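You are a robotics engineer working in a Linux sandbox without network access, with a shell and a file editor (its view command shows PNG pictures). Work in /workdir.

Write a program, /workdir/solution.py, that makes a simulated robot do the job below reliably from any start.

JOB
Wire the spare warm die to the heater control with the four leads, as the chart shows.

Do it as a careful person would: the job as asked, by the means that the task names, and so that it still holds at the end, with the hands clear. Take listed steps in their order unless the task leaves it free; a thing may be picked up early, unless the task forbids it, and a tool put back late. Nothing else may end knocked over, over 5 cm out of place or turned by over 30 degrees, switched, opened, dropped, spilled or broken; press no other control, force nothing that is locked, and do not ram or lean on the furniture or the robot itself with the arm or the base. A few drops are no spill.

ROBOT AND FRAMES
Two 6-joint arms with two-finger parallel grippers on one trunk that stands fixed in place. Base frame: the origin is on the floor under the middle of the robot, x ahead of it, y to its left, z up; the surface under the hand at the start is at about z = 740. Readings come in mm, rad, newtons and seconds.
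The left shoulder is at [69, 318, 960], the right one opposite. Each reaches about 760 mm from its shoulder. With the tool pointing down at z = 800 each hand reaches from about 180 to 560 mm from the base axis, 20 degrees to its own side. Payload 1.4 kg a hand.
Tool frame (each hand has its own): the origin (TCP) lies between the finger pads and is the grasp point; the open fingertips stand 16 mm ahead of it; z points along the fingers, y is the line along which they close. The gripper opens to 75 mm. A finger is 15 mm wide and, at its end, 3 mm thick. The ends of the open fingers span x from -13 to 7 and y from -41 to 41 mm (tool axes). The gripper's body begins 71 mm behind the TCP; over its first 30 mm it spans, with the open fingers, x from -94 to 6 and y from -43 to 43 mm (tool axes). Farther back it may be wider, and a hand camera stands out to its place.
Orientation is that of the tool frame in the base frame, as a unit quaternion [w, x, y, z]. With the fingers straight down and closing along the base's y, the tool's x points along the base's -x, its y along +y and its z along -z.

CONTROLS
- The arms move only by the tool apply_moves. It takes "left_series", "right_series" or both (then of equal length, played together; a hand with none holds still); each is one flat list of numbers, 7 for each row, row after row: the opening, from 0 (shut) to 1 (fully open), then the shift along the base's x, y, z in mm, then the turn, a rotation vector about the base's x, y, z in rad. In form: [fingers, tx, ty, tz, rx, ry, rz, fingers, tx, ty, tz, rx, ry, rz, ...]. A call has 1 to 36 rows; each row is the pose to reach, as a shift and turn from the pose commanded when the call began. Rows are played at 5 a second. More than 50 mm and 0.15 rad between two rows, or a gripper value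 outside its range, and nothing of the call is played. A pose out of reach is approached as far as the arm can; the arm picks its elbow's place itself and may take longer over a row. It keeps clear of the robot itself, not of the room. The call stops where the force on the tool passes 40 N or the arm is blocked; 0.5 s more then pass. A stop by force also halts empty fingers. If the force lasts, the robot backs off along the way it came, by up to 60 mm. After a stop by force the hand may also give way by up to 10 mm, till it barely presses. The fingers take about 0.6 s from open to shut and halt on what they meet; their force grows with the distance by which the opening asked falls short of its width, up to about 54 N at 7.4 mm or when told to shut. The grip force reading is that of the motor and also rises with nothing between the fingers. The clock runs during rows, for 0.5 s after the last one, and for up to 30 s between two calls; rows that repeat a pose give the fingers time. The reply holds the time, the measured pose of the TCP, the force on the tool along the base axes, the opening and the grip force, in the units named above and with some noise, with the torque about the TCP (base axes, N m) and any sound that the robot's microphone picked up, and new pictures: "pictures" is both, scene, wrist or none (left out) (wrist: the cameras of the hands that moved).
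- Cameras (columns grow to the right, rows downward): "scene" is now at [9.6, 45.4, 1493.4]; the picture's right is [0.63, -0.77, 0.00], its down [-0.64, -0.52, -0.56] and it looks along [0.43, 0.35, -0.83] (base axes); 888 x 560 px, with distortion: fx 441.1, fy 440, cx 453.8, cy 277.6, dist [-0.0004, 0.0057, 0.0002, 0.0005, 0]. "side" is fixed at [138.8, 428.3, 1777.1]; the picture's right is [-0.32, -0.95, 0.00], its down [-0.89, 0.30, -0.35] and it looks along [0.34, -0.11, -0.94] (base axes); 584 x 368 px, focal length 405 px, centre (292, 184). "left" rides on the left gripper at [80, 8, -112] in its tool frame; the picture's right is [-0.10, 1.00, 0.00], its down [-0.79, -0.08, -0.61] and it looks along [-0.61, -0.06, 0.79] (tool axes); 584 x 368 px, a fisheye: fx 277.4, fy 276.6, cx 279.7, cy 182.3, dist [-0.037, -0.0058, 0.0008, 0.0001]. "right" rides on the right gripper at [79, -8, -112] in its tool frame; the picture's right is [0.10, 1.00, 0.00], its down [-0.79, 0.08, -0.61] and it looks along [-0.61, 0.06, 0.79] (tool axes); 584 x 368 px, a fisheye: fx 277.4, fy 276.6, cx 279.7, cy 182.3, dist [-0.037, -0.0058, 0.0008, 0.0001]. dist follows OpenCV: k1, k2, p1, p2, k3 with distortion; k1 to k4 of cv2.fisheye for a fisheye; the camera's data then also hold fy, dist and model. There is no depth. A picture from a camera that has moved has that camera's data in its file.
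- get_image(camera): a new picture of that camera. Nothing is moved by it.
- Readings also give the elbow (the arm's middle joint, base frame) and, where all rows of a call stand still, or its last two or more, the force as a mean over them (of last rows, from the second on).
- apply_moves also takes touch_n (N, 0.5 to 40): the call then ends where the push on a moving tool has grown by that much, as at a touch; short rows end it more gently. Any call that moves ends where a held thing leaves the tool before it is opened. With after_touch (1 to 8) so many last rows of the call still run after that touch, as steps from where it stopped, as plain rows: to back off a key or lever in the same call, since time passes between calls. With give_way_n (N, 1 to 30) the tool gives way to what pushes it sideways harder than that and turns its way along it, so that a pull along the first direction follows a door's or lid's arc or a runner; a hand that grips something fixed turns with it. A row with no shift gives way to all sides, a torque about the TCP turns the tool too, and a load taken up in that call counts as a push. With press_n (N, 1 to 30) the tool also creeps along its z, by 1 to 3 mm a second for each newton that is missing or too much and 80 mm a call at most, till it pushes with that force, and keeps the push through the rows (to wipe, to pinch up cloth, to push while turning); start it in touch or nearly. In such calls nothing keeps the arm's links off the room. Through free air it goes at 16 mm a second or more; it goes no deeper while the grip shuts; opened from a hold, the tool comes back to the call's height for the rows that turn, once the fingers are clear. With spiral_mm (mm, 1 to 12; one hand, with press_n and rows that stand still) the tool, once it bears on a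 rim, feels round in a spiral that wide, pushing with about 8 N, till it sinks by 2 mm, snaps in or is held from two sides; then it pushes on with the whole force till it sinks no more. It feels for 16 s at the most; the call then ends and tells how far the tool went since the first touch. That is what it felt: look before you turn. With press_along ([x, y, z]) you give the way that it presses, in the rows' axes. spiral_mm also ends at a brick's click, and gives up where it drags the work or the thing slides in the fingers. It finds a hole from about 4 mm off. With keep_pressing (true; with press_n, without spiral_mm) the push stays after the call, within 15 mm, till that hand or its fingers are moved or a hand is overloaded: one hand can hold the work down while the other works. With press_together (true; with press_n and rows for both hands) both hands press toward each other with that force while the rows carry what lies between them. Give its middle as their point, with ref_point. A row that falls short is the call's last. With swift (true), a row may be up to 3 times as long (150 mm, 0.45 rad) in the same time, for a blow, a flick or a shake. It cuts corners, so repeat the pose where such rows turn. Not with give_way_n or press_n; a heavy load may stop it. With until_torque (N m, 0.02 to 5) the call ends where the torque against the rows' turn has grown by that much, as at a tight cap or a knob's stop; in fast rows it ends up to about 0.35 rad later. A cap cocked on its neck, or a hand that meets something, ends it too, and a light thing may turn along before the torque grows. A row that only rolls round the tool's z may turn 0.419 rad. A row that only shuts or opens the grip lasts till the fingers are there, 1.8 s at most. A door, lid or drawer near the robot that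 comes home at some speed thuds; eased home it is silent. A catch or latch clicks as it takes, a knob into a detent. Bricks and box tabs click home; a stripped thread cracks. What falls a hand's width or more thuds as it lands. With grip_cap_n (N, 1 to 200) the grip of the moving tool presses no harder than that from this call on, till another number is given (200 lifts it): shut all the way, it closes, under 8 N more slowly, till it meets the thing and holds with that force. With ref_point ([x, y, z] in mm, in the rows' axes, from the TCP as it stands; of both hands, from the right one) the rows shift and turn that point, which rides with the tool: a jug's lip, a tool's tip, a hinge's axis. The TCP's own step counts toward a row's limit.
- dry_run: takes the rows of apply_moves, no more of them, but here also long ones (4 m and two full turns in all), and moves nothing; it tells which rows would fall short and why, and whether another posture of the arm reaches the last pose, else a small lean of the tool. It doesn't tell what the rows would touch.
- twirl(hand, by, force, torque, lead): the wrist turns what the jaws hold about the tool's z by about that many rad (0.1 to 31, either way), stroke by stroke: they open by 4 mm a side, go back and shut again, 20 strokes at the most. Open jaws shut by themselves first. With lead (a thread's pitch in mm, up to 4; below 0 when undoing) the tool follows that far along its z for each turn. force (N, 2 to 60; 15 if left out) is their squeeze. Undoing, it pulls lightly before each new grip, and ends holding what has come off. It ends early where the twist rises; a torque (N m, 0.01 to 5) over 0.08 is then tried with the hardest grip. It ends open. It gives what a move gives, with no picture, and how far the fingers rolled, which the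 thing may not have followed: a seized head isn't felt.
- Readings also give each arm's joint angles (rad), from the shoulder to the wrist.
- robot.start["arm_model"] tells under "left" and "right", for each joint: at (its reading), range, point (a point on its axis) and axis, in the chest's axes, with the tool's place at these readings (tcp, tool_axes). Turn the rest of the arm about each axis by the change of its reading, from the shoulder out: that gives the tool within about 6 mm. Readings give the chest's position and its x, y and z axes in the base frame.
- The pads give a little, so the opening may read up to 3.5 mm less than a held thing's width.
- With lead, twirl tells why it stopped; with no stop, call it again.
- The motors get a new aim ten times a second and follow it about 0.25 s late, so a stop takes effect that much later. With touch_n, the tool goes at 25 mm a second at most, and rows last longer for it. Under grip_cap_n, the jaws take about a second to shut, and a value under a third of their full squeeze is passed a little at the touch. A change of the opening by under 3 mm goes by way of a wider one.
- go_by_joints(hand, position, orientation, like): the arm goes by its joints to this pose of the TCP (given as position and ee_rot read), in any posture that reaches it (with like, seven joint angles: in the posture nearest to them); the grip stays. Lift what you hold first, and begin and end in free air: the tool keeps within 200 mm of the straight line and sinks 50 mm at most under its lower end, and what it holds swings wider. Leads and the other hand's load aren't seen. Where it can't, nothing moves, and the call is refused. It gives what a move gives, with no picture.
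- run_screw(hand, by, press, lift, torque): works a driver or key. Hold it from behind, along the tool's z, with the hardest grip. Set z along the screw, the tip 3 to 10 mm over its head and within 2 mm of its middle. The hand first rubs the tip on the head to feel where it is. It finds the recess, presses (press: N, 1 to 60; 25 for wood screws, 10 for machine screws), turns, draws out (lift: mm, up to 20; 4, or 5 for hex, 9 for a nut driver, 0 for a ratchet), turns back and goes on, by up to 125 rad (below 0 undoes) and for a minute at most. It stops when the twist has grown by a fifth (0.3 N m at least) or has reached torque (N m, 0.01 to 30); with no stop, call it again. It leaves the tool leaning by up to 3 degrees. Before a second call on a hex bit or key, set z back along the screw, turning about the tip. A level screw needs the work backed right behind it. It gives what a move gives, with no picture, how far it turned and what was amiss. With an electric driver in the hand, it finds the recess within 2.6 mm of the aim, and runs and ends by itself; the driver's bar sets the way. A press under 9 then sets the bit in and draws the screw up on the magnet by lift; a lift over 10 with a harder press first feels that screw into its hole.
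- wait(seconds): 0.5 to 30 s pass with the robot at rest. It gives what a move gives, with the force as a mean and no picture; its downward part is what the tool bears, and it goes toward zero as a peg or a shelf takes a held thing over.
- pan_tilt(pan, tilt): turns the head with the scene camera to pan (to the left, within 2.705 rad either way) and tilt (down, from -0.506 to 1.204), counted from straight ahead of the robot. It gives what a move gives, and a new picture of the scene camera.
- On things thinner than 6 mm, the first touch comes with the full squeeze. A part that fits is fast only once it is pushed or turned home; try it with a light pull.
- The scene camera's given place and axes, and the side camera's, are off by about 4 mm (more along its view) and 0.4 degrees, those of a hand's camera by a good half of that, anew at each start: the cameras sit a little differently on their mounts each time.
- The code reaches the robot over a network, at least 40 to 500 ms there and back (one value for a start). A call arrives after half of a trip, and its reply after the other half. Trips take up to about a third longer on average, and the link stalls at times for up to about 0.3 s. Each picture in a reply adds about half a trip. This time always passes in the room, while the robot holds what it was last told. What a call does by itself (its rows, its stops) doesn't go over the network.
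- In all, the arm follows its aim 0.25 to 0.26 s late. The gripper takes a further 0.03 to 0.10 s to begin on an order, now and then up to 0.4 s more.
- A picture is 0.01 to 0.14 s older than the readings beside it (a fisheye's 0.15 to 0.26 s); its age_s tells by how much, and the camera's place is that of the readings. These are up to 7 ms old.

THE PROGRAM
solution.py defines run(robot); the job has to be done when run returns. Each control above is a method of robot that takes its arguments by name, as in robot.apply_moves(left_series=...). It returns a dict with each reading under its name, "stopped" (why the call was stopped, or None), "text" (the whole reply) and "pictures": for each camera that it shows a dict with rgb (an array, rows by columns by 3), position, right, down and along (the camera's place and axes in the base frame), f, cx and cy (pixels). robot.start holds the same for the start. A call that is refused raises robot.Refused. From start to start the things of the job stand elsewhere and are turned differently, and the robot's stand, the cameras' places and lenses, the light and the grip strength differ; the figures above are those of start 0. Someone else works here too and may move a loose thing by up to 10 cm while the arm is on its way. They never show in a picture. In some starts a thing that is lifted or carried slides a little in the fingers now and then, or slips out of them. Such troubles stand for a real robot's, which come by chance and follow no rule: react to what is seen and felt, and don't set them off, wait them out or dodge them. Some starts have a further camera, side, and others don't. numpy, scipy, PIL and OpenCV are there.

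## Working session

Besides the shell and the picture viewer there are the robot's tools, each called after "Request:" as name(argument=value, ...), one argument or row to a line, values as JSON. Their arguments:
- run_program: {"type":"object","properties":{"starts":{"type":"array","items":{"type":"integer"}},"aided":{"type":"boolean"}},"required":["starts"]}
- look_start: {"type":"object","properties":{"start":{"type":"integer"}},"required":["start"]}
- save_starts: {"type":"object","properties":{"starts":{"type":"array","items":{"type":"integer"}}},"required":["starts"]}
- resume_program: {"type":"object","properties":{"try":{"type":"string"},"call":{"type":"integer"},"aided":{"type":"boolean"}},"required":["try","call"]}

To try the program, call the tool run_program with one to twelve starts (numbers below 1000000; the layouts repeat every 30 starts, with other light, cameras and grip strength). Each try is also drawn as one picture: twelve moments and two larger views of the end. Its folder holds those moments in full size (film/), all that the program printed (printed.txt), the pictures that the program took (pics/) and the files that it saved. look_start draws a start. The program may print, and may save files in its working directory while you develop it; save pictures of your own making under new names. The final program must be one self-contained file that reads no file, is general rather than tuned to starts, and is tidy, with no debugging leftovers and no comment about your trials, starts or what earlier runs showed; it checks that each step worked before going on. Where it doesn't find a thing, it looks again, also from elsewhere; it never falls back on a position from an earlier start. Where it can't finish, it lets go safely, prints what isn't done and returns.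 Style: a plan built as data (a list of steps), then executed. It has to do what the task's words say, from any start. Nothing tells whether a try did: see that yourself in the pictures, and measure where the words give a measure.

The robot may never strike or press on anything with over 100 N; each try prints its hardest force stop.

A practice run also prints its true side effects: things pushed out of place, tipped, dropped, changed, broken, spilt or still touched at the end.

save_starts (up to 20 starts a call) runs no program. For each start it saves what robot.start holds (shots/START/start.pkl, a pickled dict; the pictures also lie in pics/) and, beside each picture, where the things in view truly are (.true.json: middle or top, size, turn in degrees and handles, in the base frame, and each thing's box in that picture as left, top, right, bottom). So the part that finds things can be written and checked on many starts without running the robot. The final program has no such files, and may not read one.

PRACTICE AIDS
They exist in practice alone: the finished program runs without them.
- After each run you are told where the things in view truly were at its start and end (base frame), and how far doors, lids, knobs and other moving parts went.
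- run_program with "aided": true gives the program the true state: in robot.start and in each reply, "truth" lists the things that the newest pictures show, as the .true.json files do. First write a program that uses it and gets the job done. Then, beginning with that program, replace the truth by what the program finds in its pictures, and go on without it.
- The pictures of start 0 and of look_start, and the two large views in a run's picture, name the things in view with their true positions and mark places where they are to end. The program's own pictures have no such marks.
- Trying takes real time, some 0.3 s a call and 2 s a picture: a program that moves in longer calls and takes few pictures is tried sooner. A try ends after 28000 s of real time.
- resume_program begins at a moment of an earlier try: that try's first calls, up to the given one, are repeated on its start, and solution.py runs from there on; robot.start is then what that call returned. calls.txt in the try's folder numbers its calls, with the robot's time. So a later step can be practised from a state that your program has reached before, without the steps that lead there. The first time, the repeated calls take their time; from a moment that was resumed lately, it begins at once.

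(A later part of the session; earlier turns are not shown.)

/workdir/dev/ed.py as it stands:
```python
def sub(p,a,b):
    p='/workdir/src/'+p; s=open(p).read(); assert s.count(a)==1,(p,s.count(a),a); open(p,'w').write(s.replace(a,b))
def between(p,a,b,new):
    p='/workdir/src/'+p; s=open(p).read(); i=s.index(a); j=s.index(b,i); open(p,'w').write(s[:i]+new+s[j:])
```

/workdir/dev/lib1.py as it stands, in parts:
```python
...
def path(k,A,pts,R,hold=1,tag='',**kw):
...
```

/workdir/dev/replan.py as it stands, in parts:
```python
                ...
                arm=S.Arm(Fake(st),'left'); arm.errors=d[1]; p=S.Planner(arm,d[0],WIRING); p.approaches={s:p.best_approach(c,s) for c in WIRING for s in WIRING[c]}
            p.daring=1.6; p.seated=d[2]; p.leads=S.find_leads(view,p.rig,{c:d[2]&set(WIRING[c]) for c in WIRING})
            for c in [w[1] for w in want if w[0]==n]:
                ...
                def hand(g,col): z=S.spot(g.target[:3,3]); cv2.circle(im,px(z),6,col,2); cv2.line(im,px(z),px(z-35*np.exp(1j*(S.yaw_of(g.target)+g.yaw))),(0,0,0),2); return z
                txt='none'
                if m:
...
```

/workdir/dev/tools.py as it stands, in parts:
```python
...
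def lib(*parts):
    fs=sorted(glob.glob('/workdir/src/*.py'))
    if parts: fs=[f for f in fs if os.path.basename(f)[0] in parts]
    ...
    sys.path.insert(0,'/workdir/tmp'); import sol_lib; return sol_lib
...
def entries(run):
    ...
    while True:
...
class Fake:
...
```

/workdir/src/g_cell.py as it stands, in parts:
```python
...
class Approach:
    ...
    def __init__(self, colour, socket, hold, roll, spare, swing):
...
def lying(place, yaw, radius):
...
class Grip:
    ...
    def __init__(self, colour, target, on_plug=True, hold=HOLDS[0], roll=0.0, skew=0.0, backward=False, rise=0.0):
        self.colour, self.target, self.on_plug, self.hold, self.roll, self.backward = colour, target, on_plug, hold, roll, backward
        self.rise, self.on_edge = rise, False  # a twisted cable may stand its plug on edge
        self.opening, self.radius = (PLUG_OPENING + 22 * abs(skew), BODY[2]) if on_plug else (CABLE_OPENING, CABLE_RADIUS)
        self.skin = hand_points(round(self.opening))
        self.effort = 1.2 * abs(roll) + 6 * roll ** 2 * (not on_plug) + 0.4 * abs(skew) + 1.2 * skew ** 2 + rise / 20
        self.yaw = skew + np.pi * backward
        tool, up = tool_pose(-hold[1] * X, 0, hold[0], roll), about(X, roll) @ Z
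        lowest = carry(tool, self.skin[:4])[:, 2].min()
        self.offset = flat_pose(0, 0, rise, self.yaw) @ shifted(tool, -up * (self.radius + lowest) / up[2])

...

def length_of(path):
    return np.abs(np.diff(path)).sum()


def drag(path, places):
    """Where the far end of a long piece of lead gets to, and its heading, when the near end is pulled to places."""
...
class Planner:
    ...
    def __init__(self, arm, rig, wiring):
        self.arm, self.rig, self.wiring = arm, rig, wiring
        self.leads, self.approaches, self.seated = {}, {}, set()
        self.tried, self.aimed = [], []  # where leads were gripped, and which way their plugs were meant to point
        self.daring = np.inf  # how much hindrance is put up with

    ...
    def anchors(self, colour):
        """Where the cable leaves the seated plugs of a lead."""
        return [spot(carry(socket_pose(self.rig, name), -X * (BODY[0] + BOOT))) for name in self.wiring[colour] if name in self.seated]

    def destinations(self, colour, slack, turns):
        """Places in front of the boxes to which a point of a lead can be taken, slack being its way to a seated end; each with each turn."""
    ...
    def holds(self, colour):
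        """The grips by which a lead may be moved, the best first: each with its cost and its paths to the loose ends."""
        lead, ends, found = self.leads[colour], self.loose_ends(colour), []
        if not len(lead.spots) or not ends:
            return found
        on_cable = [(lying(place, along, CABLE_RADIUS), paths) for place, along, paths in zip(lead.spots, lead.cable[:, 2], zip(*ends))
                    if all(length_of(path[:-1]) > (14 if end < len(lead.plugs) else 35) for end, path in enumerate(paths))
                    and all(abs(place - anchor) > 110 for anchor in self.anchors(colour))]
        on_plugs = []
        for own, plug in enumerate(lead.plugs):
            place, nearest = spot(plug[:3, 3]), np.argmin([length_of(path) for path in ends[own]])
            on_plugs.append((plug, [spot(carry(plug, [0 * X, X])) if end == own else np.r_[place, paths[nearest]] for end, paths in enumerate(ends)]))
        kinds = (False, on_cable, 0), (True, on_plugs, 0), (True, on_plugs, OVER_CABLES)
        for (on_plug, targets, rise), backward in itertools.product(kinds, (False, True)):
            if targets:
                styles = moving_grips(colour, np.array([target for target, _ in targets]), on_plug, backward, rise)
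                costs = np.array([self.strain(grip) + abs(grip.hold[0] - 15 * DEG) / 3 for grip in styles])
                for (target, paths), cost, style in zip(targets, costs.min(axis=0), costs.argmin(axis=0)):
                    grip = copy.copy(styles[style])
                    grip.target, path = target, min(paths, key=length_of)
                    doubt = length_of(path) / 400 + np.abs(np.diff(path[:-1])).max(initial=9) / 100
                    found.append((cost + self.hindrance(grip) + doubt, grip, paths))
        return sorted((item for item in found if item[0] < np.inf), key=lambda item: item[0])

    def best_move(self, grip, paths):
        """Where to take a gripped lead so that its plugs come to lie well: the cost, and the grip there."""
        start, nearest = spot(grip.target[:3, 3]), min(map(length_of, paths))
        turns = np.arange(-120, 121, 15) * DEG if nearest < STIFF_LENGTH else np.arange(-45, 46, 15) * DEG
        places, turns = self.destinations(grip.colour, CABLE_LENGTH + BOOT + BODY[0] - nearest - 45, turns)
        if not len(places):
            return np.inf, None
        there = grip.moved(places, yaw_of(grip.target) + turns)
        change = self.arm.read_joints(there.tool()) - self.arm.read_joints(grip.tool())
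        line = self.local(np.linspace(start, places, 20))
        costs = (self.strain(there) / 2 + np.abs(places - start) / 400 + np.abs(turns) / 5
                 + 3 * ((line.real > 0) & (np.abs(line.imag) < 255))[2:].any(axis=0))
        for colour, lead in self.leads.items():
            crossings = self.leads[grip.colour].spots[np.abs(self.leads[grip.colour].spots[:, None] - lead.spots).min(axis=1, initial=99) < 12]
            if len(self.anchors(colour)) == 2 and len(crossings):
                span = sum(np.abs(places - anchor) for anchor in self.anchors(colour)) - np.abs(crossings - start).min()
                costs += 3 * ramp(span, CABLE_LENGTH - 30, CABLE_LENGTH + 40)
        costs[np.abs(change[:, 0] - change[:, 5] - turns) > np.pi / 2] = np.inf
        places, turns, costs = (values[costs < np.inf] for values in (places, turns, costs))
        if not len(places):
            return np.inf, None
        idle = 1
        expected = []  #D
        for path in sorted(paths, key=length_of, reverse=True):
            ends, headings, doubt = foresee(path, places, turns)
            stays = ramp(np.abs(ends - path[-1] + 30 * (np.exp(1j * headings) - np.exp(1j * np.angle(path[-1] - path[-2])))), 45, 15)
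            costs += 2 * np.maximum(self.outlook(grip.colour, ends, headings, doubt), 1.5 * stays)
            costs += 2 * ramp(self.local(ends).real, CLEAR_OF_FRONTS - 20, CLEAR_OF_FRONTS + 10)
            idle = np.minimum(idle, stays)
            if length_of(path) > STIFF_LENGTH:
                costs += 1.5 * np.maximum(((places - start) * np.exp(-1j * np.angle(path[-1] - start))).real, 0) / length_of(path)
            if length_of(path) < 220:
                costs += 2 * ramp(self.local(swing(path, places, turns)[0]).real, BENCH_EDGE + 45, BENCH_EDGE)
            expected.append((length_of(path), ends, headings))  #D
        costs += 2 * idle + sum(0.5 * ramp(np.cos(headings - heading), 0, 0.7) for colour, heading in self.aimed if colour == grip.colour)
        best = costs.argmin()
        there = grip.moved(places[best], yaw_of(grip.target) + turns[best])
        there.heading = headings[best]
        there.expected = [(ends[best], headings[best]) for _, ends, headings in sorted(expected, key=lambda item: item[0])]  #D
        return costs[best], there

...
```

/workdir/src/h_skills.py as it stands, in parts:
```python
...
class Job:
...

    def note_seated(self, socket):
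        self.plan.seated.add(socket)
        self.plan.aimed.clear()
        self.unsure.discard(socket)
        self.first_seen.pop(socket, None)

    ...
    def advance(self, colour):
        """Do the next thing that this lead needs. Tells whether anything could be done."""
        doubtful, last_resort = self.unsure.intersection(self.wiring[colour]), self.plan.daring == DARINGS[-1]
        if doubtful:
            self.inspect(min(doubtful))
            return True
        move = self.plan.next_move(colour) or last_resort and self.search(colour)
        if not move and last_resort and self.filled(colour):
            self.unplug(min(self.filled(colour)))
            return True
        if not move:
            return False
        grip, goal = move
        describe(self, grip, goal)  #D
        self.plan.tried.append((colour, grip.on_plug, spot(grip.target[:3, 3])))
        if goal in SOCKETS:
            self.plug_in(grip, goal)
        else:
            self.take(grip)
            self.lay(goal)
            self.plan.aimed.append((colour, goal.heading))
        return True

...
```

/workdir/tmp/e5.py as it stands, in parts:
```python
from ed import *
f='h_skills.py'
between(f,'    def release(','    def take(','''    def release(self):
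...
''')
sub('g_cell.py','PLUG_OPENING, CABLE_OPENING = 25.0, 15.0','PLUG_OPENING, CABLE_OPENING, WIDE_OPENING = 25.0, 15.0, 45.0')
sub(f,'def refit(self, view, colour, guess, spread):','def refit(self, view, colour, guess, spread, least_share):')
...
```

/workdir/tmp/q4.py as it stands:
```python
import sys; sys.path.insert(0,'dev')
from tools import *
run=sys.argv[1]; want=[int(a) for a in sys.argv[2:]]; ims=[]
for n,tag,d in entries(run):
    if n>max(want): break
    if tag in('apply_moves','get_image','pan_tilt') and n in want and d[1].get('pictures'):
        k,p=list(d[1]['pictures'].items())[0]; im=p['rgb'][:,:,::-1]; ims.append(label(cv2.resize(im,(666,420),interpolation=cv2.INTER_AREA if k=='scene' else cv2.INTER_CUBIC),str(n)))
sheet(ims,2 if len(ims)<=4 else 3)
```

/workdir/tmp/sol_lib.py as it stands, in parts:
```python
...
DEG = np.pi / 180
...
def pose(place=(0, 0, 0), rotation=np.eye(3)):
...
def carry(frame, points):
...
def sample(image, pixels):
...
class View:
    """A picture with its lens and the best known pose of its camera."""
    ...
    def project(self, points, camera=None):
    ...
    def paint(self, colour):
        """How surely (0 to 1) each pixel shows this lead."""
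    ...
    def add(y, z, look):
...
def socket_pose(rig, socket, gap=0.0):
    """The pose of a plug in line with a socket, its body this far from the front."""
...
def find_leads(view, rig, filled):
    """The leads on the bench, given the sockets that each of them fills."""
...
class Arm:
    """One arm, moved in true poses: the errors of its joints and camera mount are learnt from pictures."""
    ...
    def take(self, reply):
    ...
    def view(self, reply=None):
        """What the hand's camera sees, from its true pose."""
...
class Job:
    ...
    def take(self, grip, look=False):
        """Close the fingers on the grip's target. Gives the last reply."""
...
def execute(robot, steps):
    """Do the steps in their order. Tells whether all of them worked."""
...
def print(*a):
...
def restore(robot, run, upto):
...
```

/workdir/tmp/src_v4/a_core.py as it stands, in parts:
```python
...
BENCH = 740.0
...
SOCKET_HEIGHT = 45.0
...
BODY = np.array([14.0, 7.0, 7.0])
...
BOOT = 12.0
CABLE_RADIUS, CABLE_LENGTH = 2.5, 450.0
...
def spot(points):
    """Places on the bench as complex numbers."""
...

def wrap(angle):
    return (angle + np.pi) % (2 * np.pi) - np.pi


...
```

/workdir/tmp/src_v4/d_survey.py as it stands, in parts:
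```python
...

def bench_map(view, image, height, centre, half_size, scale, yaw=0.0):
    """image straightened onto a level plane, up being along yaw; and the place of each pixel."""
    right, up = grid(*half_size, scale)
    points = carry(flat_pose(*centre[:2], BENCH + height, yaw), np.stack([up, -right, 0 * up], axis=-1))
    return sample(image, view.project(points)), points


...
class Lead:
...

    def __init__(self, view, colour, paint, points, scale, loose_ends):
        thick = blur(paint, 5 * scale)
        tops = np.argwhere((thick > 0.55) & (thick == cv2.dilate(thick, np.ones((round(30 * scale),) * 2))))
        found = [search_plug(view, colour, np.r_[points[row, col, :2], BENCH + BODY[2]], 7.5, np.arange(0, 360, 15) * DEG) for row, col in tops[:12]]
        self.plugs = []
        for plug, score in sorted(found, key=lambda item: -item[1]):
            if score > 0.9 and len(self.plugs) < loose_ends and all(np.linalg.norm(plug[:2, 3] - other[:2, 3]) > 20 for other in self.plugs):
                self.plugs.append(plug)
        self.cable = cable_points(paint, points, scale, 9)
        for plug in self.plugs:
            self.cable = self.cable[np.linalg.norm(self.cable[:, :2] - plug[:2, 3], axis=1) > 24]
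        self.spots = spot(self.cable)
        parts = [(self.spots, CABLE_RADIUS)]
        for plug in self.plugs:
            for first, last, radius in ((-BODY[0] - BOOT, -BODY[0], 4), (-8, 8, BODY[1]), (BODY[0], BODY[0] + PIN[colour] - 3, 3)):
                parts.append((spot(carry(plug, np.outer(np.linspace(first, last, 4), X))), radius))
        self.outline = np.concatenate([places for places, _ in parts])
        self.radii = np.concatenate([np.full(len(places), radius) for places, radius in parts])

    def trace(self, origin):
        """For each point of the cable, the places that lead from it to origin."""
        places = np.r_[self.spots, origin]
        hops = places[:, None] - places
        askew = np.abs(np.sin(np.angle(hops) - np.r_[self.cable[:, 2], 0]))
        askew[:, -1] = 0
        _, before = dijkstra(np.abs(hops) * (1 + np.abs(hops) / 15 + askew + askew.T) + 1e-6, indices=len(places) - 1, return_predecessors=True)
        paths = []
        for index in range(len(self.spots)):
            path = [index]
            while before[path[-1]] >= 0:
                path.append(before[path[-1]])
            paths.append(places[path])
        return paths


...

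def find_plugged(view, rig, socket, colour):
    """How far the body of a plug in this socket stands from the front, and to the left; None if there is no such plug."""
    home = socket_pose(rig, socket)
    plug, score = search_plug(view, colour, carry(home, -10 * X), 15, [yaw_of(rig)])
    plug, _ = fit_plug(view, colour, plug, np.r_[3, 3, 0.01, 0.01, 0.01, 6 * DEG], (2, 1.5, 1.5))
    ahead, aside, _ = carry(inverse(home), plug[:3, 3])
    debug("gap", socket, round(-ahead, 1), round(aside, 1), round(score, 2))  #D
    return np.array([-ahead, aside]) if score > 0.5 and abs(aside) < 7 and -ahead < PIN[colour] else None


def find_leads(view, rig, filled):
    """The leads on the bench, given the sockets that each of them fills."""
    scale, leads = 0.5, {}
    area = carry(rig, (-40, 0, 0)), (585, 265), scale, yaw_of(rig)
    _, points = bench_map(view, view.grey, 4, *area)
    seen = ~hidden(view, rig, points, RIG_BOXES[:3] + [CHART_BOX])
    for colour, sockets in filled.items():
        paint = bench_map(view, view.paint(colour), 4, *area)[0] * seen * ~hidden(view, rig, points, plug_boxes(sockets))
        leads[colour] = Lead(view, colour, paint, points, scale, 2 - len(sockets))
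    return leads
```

View /workdir/tmp/a.png

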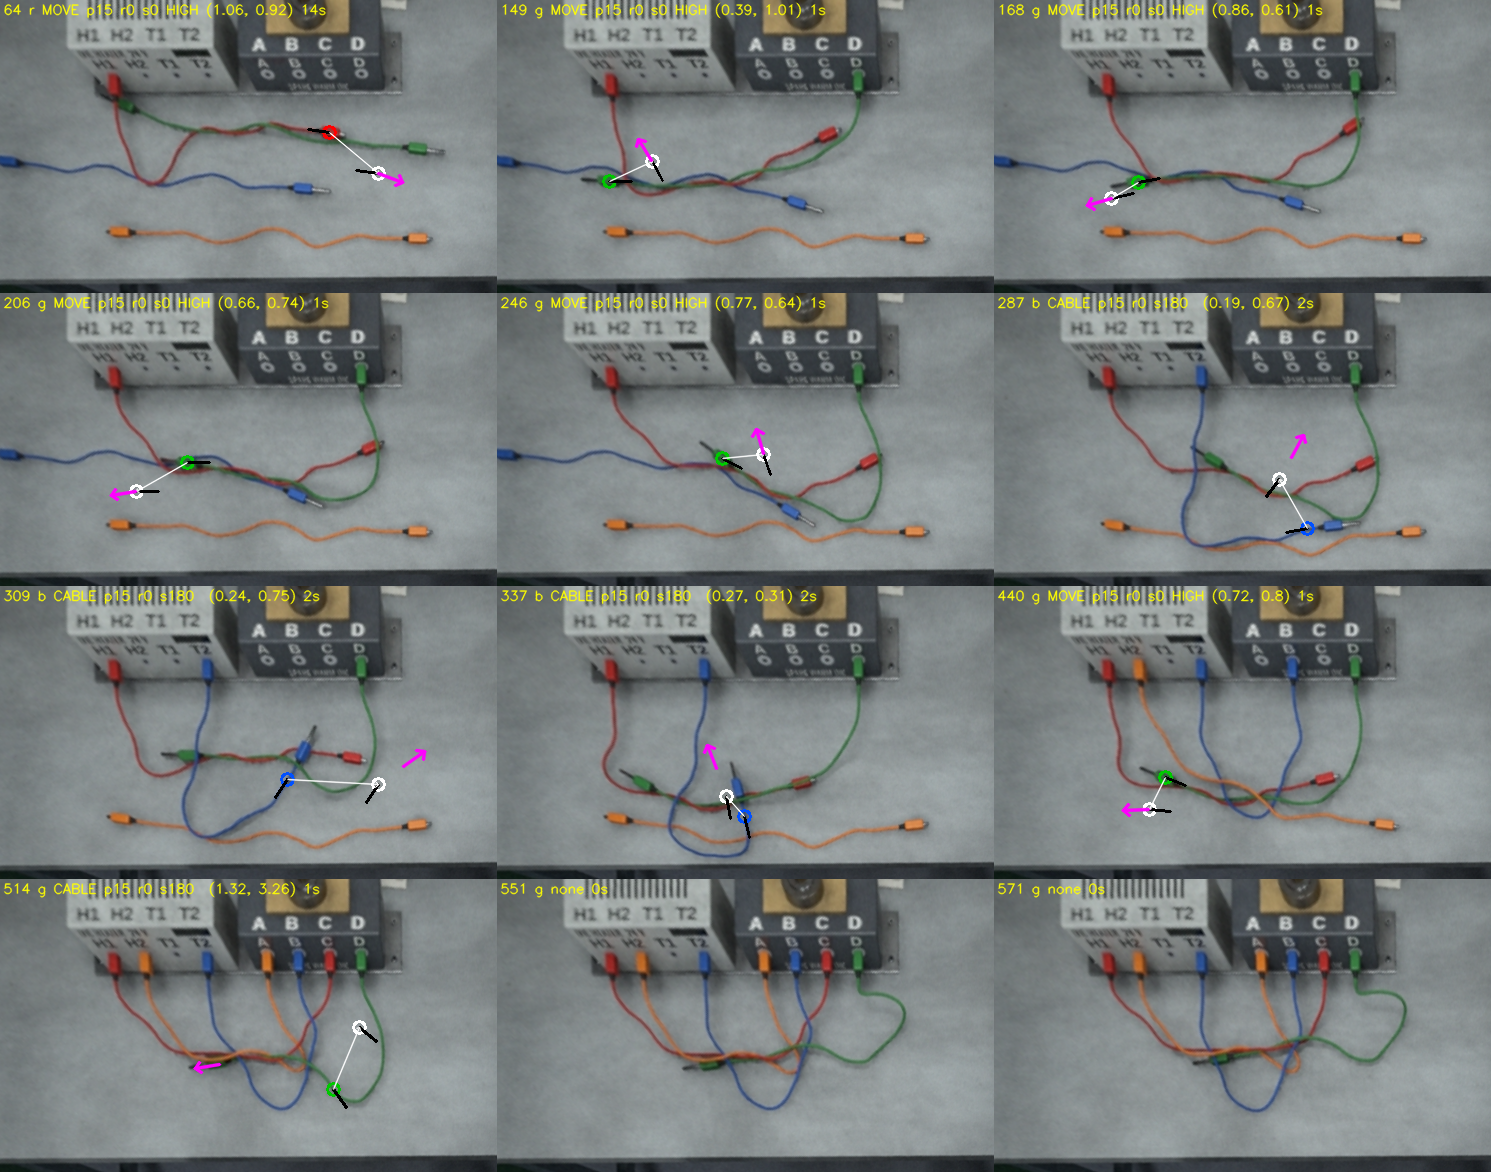

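```bash
cd /workdir; cat > tmp/e1.py <<'E'
from ed import *
sub('g_cell.py',"1.2 * abs(roll) + 6 * roll ** 2 * (not on_plug) +","1.2 * abs(roll) + (0.35 + 6 * roll ** 2) * (not on_plug) +")
E
PYTHONPATH=dev python3 tmp/e1.py; cat > dev/x5.py <<'E'
LOUD = False; CAP = 220
def run(robot):
    job = restore(robot, '031_start100', 149)
    job.plan.tried = []
    execute(robot, [("green", job.connect, ("green", 1.6)), ("red", job.connect, ("red", 1.6))] + [("let go", job.let_go, ()), ("take the hand away", job.park, ())])
    print(job.plan.seated, job.unsure)
E
dev/mk.sh dev/x5.py; sed -n 145,152p runs/031_start100/calls.txt | cut -c1-100
```

```text
built
145 298.6 s dry_run
146 303.3 s apply_moves
147 308.1 s apply_moves
148 309.3 s apply_moves
149 310.6 s pan_tilt
150 311.7 s dry_run
151 316.5 s apply_moves
152 321.3 s apply_moves
```

Request:
resume_program(
  try="031_start100",
  call=149,
  aided=true,
)

```text
start 100: the program ran to its end; ended at 624 s after 160 calls; force stops 0; side effects: none; picture: runs/032_start100/film.png
truly, at the start (base frame, mm): red lead middle [501.0, 412.0, 744.0]; red plug middle [537.0, 648.0, 747.0], turned 116.0 degrees; red plug middle [468.0, 174.0, 747.0], turned 72.0 degrees; orange lead middle [305.0, 296.0, 743.0]; orange plug middle [313.0, 535.0, 747.0], turned 115.0 degrees; orange plug middle [299.0, 56.0, 747.0], turned -131.0 degrees; green lead middle [477.0, 271.0, 750.0]; green plug middle [528.0, 516.0, 747.0], turned -9.0 degrees; green plug middle [441.0, 24.0, 747.0], turned -6.0 degrees; blue lead middle [406.0, 478.0, 743.0]; blue plug middle [429.0, 727.0, 747.0], turned 62.0 degrees; blue plug middle [380.0, 230.0, 747.0], turned -77.0 degrees
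truly, at the end (base frame, mm): red lead middle [426.0, 428.0, 751.0]; red plug middle [524.0, 521.0, 785.0], turned -106.0 degrees; red plug middle [416.0, 206.0, 747.0], turned 9.0 degrees; orange lead middle [305.0, 296.0, 743.0]; orange plug middle [313.0, 535.0, 747.0], turned 115.0 degrees; orange plug middle [299.0, 56.0, 747.0], turned -131.0 degrees; green lead middle [428.0, 292.0, 767.0]; green plug middle [535.0, 424.0, 785.0], turned -90.0 degrees; green plug middle [535.0, 140.0, 785.0], turned 90.0 degrees; blue lead middle [437.0, 539.0, 743.0]; blue plug middle [421.0, 785.0, 747.0], turned 61.0 degrees; blue plug middle [377.0, 301.0, 747.0], turned -8.0 degrees
{'H1', 'D', 'T1'} set() calls 160 cpu 24
```

```bash
cd /workdir; grep -v "trail\|gap \|push \|approach" runs/032_start100/debug.txt | cut -c1-170
```

```text
[1] survey {'red': (1, 44), 'orange': (2, 54), 'green': (1, 36), 'blue': (2, 35)}
[1]   MOVEPLUG green [-143.  220.   96.] -> [-110.  150.   36.] expect [-109.  151.   38.] style 15 0 0 HIGH (0.39, 1.07, [1]) plugs [array([-143.,  220.,   96.])]
[4]      fits [0.98, 1.0, 0.95]
[4]      plug seen [-2.5  2.7 -1.7] -11 1.22 0.98
[5]      fits [1.0, 0.98, 1.0]
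[5]      plug seen [-0.9 -3.8  2.9] 1 1.22 1.0
[7]      settle [0.6 0.7 0.3]
[7]      down [-0.8  0.6  0.7]
[8]      shut 12.8
[23] survey {'red': (1, 42), 'orange': (2, 59), 'green': (0, 41), 'blue': (2, 34)}
[23]   CABLE green [-116.  128.   57.] -> [-170.  120.   87.] expect [-178.  195.   95.] style 15 0 0  (1.05, 1.36, [75]) plugs []
[25]      cable seen [-2.6 -0.7] 0
[26]      cable seen [ 0.1 -0. ] -1
[28]      down [ 1.2 -0.5  2. ]
[29]      shut 4.0
[29] PRINT Setback: the green lead is not properly in the fingers
[36] survey {'red': (1, 42), 'orange': (2, 56), 'green': (1, 36), 'blue': (2, 34)}
[36]   CABLE green [-126.  114.   54.] -> [-150.   -0.  -36.] expect [-113.  -36.  -43.] style 15 0 0  (1.29, 1.29, [52]) plugs [array([-96., 157.,  57.])]
[38]      cable seen [-1.   0.8] -2
[39]      cable seen [-1.5 -0.1] 0
[41]      down [-1.2  1.3  1.7]
[42]      shut 2.5
[61] survey {'red': (1, 42), 'orange': (2, 50), 'green': (1, 40), 'blue': (2, 39)}
[61]   PLUG green [-77.  -0. -30.] -> T1 style 37 0 0  (0.0, 0.0)
[64]      fits [0.98, 0.98, 0.98]
[64]      plug seen [-3.3 -2.7  0.3] -1 1.22 0.98
[65]      fits [0.93, 0.95, 0.86]
[65]      plug seen [-1.6  1.3  1.7] 0 1.13 0.93
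[67]      down [-2.1 -3.2 -0.3]
[68]      shut 13.0
[68]      refit [ 3.1  0.4 -0.4] hold [-15.7  -0.4   9.8] 0.42
[68]      held roll 0
[73]      refit [ 0.9 -0.3  0.2] hold [-16.6  -0.1   9.7] 0.92
[84]      refit [-0.5  0.2  0.5] hold [-16.1  -0.2   9.2] 0.92
[101]    !! stopped stopped in row 5 (left hand): the arm was blocked; the commanded pose is now the measured one
[102]    !! stopped stopped in row 17 (left hand): the arm was blocked; the commanded pose is now the measured one
[103]    !! stopped stopped in row 15 (left hand): the arm was blocked; the commanded pose is now the measured one
[103]    .. heard: snap
[104]    !! stopped stopped in row 17 (left hand): the arm was blocked; the commanded pose is now the measured one
[112] survey {'red': (1, 43), 'orange': (2, 55), 'green': (0, 41), 'blue': (2, 38)}
[112]   CABLE red [-105. -104.  111.] -> [-150. -120.  111.] expect [-138. -178.  -78.] style 15 0 180  (0.63, 0.8, [59]) plugs [array([ -79., -157.,  -63.])]
[116]      cable seen [-3.5 -1.1] -5
[117]      cable seen [-0.3 -0.1] -1
[119]      down [1.4 2.1 0.9]
[120]      shut 3.0
[132] survey {'red': (1, 42), 'orange': (2, 54), 'green': (0, 38), 'blue': (2, 37)}
[132]   PLUG red [-109. -171.  -81.] -> C style 37 0 0  (0.64, 0.64)
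[136]      fits [0.52, 0.41, 0.41]
[136]      plug seen [-4.6 -3.5 -0. ] 0 0.8 0.52
[137]      fits [0.4, 0.13, 0.31]
[137]      plug seen [ 3.7 -9.7 -4.5] 8 0.75 0.4
[137] PRINT Setback: the red lead is not where it was
[142] survey {'red': (0, 45), 'orange': (2, 55), 'green': (0, 43), 'blue': (2, 37)}
[142]   CABLE red [-147.  120.  111.] -> [-90. 180.  96.] expect [-113. -153.  -80.] style 15 0 0  (1.65, 3.36, [347]) plugs []
[144]      cable seen [-3.7 -1.4] 1
[145]      cable seen [-0.6  0.8] 0
[147]      down [ 0.1 -0.7  2.2]
[148]      shut 3.2
[160] survey {'red': (0, 37), 'orange': (2, 59), 'green': (0, 36), 'blue': (2, 33)}
[160] PRINT Could not red: it is put off
[160] PRINT {'H1', 'D', 'T1'} set()
```

```bash
cd /workdir; python3 dev/maps.py 032_start100 0 160 3 -a; cp tmp/a.png tmp/b.png; python3 tmp/q4.py 032_start100 4 5 136 137
```

```text
(no output)
```

View /workdir/tmp/b.png

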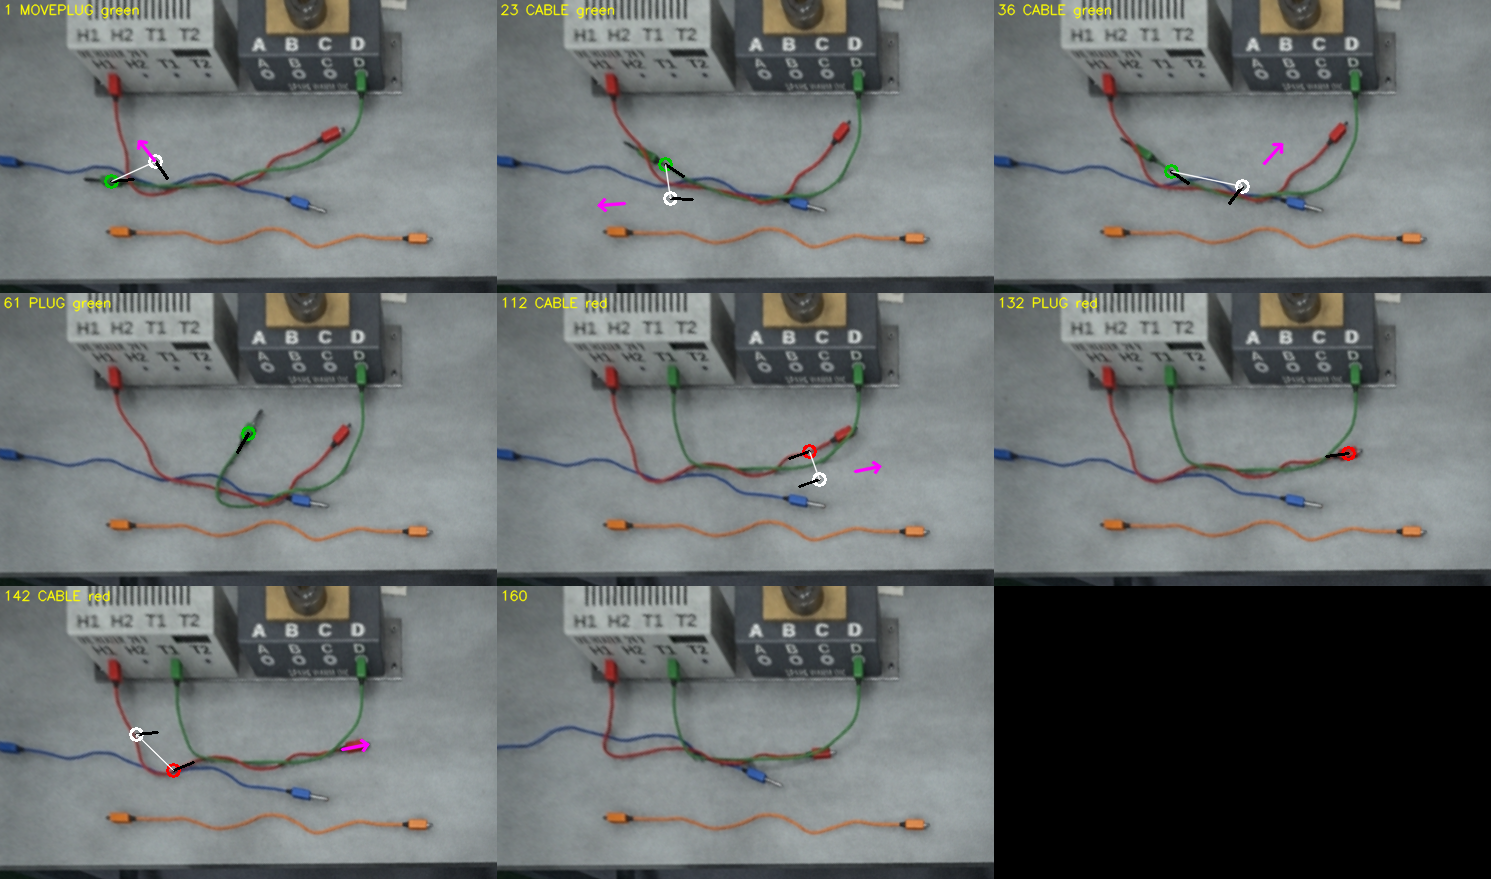

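View /workdir/tmp/a.png

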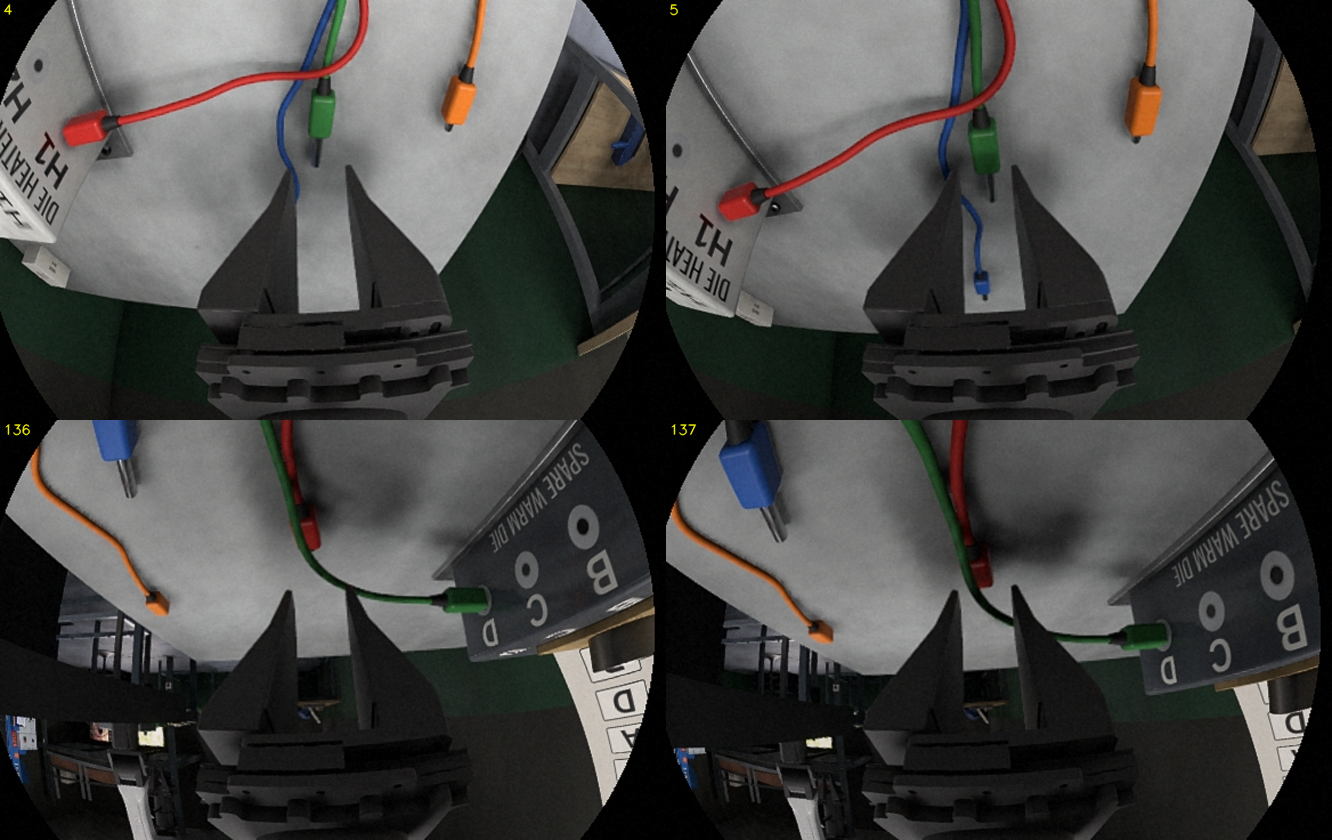

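```bash
cd /workdir; sed -n 40,80p dev/tools.py; cat > tmp/s3.py <<'E'
import sys; sys.path.insert(0,'/workdir/dev')
from tools import *
from multiprocessing import Pool
S=lib(); DEG=S.DEG
def one(run):
    out=[]; pend=None
    for n,tag,d in entries(run):
        if tag=='start': st=d; arm=S.Arm(Fake(st),'left')
        if tag=='pan_tilt': view=S.View(d[1]['pictures']['scene'])
        if tag=='survey': pend=d if d[2] else None
        if tag=='apply_moves' and pend and 'left' in d[1]['pictures']:
            rig,arm.errors,seated,_,wiring=pend; pend=None
            arm.take(d[1]); hv=arm.view(d[1])
            leads=S.find_leads(view,rig,{c:seated&set(wiring[c]) for c in wiring})
            eye=view.pose[:3,3]; hs=np.arange(-10,60,1.)
            for c in wiring:
                an=[S.carry(S.socket_pose(rig,s),-S.X*26) for s in wiring[c] if s in seated]
                if not an or not len(leads[c].cable): continue
                for x,y,a in leads[c].cable:
                    P=eye+(np.array([x,y,744])-eye)*((eye[2]-740-hs)/(eye[2]-744))[:,None]
                    if np.linalg.norm(P[20]-hv.pose[:3,3])>330: continue
                    v=S.sample(hv.paint(c),hv.project(P)[None])[0]; k=np.nonzero(v>.5)[0]
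                    if len(k)>1 and k[-1]-k[0]<14 and k[0]>0 and k[-1]<len(hs)-1:
                        m=int(k.mean()); out.append((min(np.linalg.norm(P[m,:2]-q[:2]) for q in an),hs[m],len(an)))
    return out
runs=['029_start15','029_start16','029_start19']+['031_start%d'%k for k in (96,98,99,100,101)]
with Pool(2) as p: R=np.array(sum(p.map(one,runs),[]))
for lo in range(0,240,20):
    h=R[(R[:,0]>=lo)&(R[:,0]<lo+20),1]
    if len(h): print(lo,len(h),np.percentile(h,[10,25,50,75,90]))
E
time python3 tmp/s3.py
```

```text
def sheet(ims,cols,name='/workdir/tmp/a.png'):
    ims=list(ims)
    while len(ims)%cols: ims.append(ims[0]*0)
    cv2.imwrite(name,np.vstack([np.hstack(ims[i:i+cols]) for i in range(0,len(ims),cols)]))
def label(im,t,y=14): cv2.putText(im,t,(3,y),0,.45,(0,255,255),1,cv2.LINE_AA); return im
def entries(run):
    f=open(glob.glob(f'/workdir/runs/{run}/log.pkl')[0],'rb')
    while True:
        try: yield pickle.load(f)
        except EOFError: return
class Fake:
    def __init__(s,start): s.start=start
def plan_map(S,view,plan,moves=(),k=0.8,half=(470,215),cx=-105):
    """top-down picture in the rig's frame with what was found, and moves"""
    im,_=S.bench_map(view,view.rgb,4,S.carry(plan.rig,(cx,0,0)),half,k,S.yaw_of(plan.rig)); im=im[:,:,::-1].copy()
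    def px(z):
        l=(z-S.spot(plan.rig[:3,3]))*np.exp(-1j*S.yaw_of(plan.rig)); return int((half[0]-l.imag)*k),int((half[1]-l.real+cx)*k)
    C={'red':(0,0,255),'orange':(0,160,255),'green':(0,200,0),'blue':(255,80,0)}
    for c,L in plan.leads.items():
        for z in L.spots: cv2.circle(im,px(z),1,(0,0,0),-1)
        for p in L.plugs: cv2.arrowedLine(im,px(S.spot(p[:3,3])),px(S.spot(S.carry(p,(35,0,0)))),(255,255,255),1,cv2.LINE_AA,tipLength=.3)
    for g,t in moves:
        z=S.spot(g.target[:3,3]); cv2.circle(im,px(z),8,C[g.colour],2)
        if not isinstance(t,str):
            cv2.line(im,px(z),px(z-30*np.exp(1j*S.yaw_of(g.target))),(0,0,0),2); w=S.spot(t.target[:3,3])
            cv2.arrowedLine(im,px(z),px(w),C[g.colour],1,cv2.LINE_AA,tipLength=.05); cv2.line(im,px(w),px(w-30*np.exp(1j*S.yaw_of(t.target))),(0,0,0),2)
            e,h=t.expected; cv2.arrowedLine(im,px(e),px(e+35*np.exp(1j*h)),C[g.colour],3,cv2.LINE_AA,tipLength=.3)
    return im
WIRING={'red':('H1','C'),'orange':('H2','A'),'green':('T1','D'),'blue':('T2','B')}
def state(S,run,upto):
    """planner and arm as they were after call upto; and the log entries by call"""
    log={}
    for n,t,d in entries(run):
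        if n>upto+12: break
        if t=='start': arm=S.Arm(Fake(d),'left')
        elif t=='survey':
            if n<=upto: sv=d
        else:
            log[n]=(t,)+d
            if n<=upto and 'left_position' in d[1] and t!='dry_run': arm.take(d[1]); arm.aim=arm.reading
    arm.errors=sv[1]; p=S.Planner(arm,sv[0],WIRING); p.seated=sv[2]
0 190 [40. 42. 44. 45. 47.]
20 515 [34. 38. 41. 43. 45.]
40 473 [26. 31. 34. 38. 41.]
60 476 [ 7.5 23.  29.  34.  41. ]
80 496 [ 6.  14.  23.  29.  36.5]
100 433 [ 7.  12.  18.  24.  31.8]
120 409 [ 6.  11.  16.  24.  30.2]
140 357 [ 5.  9. 14. 22. 30.]
160 280 [ 2.  7. 12. 19. 26.]
180 165 [ 2.   6.   9.  17.  26.2]
200 105 [ 3.  4.  8. 12. 19.]
220 75 [ 2.   3.   7.  12.  19.6]
real	0m38.893s
user	1m5.586s
sys	0m1.338s
```

```bash
cd /workdir; cat > tmp/e1.py <<'E'
from ed import *
f='d_survey.py'
sub(f,'''    def __init__(self, view, colour, paint, points, scale, loose_ends):
''','''    def __init__(self, view, colour, paint, points, scale, anchors):
''')
sub(f,"len(self.plugs) < loose_ends and","len(self.plugs + anchors) < 2 and")
sub(f,'''        parts = [(self.spots, CABLE_RADIUS)]
''','''        parts = [(self.spots, CABLE_RADIUS + 0.15 * self.allow_for_hanging(view.pose[:3, 3], anchors))]
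''')
sub(f,'''    def trace(self, origin):''','''    def allow_for_hanging(self, eye, anchors):
        """Put the cable that hangs from seated plugs where it is, not where it seems to lie. Gives its heights above the bench."""
        heights, drop = np.zeros(len(self.spots)), eye[2] - BENCH - MAP_HEIGHT
        for anchor in anchors:
            seeming = spot(eye) + (anchor - spot(eye)) * drop / (eye[2] - BENCH - SOCKET_HEIGHT)
            heights = np.maximum(heights, np.interp([length_of(path) for path in self.trace(seeming)], *HANGING))
        self.spots += (spot(eye) - self.spots) * heights / drop
        return heights

    def trace(self, origin):''')
sub(f,'''def find_plugged(''','''def anchor_at(rig, socket):
    """Where the cable leaves a plug in this socket."""
    return spot(carry(socket_pose(rig, socket), -X * (BODY[0] + BOOT)))


def find_plugged(''')
sub(f,"bench_map(view, view.grey, 4, *area)","bench_map(view, view.grey, MAP_HEIGHT, *area)")
sub(f,"bench_map(view, view.paint(colour), 4, *area)","bench_map(view, view.paint(colour), MAP_HEIGHT, *area)")
sub(f,"points, scale, 2 - len(sockets))","points, scale, [anchor_at(rig, socket) for socket in sockets])")
sub(f,'''def bench_map(''','''MAP_HEIGHT = 4.0
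HANGING = (0, 135, 290), (41, 13, 0)  # ways along the cable from a seated plug, and how high it hangs there


def bench_map(''')
f='g_cell.py'
sub(f,'''def length_of(path):
    return np.abs(np.diff(path)).sum()


''','')
sub('a_core.py','''def wrap(angle):''','''def length_of(path):
    return np.abs(np.diff(path)).sum()


def wrap(angle):''')
sub(f,'''        """Where the cable leaves the seated plugs of a lead."""
        return [spot(carry(socket_pose(self.rig, name), -X * (BODY[0] + BOOT))) for name in self.wiring[colour] if name in self.seated]
''','''        return [anchor_at(self.rig, socket) for socket in self.wiring[colour] if socket in self.seated]
''')
sub(f,'''        places, turns = self.destinations(grip.colour, CABLE_LENGTH + BOOT + BODY[0] - nearest - 45, turns)
''','''        slack = max([CABLE_LENGTH + BOOT + BODY[0] - nearest - 45] + [abs(start - anchor) for anchor in self.anchors(grip.colour)])
        places, turns = self.destinations(grip.colour, slack, turns)
''')
sub(f,'''        idle = 1
''','''        idle, stride = 1, 45 + 20 * min(len(self.aimed[grip.colour]), 4)
''')
sub(f,"np.angle(path[-1] - path[-2])))), 45, 15)","np.angle(path[-1] - path[-2])))), stride, 15)")
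sub(f,"for colour, heading in self.aimed if colour == grip.colour)","for heading in self.aimed[grip.colour][-4:])")
sub(f,'''        self.tried, self.aimed = [], []  # where leads were gripped, and which way their plugs were meant to point
''','''        self.tried = []  # where leads were gripped
        self.aimed = {colour: [] for colour in wiring}  # which way a plug was meant to point, for each move since the last success
''')
f='h_skills.py'
sub(f,'''    def note_seated(self, socket):
        self.plan.seated.add(socket)
        self.plan.aimed.clear()
''','''    def note_seated(self, socket):
        self.plan.seated.add(socket)
        self.plan.aimed[self.plan.approaches[socket].colour].clear()
''')
sub(f,"self.plan.aimed.append((colour, goal.heading))","self.plan.aimed[colour].append(goal.heading)")
E
PYTHONPATH=dev python3 tmp/e1.py; dev/mk.sh; sed -i "s/p.daring=1.6;/p.daring=float(os.environ.get('DARE',1.6)); p.aimed={c:[0.1]*int(os.environ.get('AIM',0)) for c in C};/" dev/replan.py; sed -i "s/                txt='none'/                txt='none'\n                for L in p.leads.values():\n                    for z in L.spots: cv2.circle(im,px(z),1,(0,0,0),-1)/" dev/replan.py; python3 dev/replan.py 032_start100 1:g 23:g 112:r 132:r 142:r 160:r; cp tmp/a.png tmp/b.png; AIM=3 DARE=3.2 python3 dev/replan.py 032_start100 142:r 160:r 031_start100 514:g 535:g 551:g 571:g; python3 -c "
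import cv2,numpy as np; cv2.imwrite('/workdir/tmp/a.png',np.vstack([cv2.imread('/workdir/tmp/b.png'),cv2.imread('/workdir/tmp/a.png')]))"
```

```text
built
```

View /workdir/tmp/a.png

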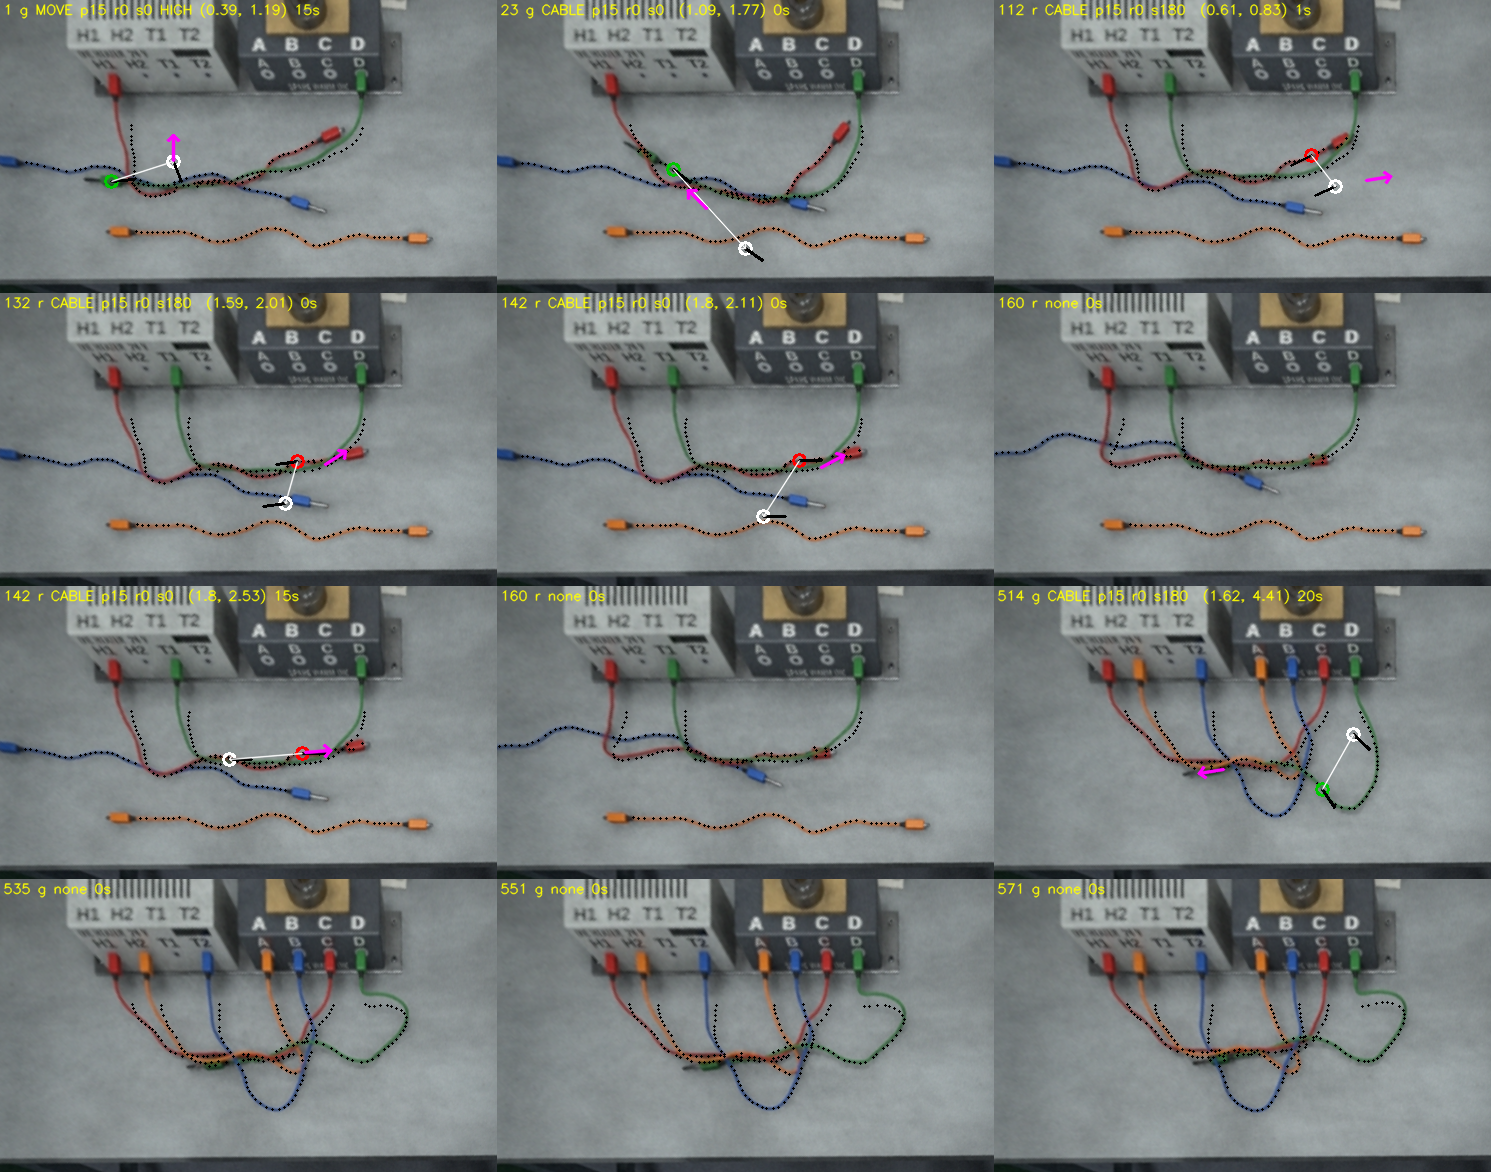

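```bash
cd /workdir; cat > tmp/e1.py <<'E'
from ed import *
f='d_survey.py'
sub(f,'''        parts = [(self.spots, CABLE_RADIUS + 0.15 * self.allow_for_hanging(view.pose[:3, 3], anchors))]
''','''        self.heights = self.allow_for_hanging(view.pose[:3, 3], anchors)
        parts = [(self.spots, CABLE_RADIUS + 0.15 * self.heights)]
''')
f='g_cell.py'
sub(f,'''        on_cable = [(lying(place, along, CABLE_RADIUS), paths) for place, along, paths in zip(lead.spots, lead.cable[:, 2], zip(*ends))
                    if all(length_of(path[:-1]) > (14 if end < len(lead.plugs) else 35) for end, path in enumerate(paths))
                    and all(abs(place - anchor) > 110 for anchor in self.anchors(colour))]
''','''        on_cable = [(lying(place, along, CABLE_RADIUS), paths)
                    for place, along, height, paths in zip(lead.spots, lead.cable[:, 2], lead.heights, zip(*ends))
                    if height < 14 and all(length_of(path[:-1]) > (14 if end < len(lead.plugs) else 35) for end, path in enumerate(paths))]
''')
E
PYTHONPATH=dev python3 tmp/e1.py; dev/mk.sh; AIM=2 DARE=1.6 python3 dev/replan.py 032_start100 142:r 160:r 031_start100 514:g 535:g 551:g 571:g
```

```text
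built
```

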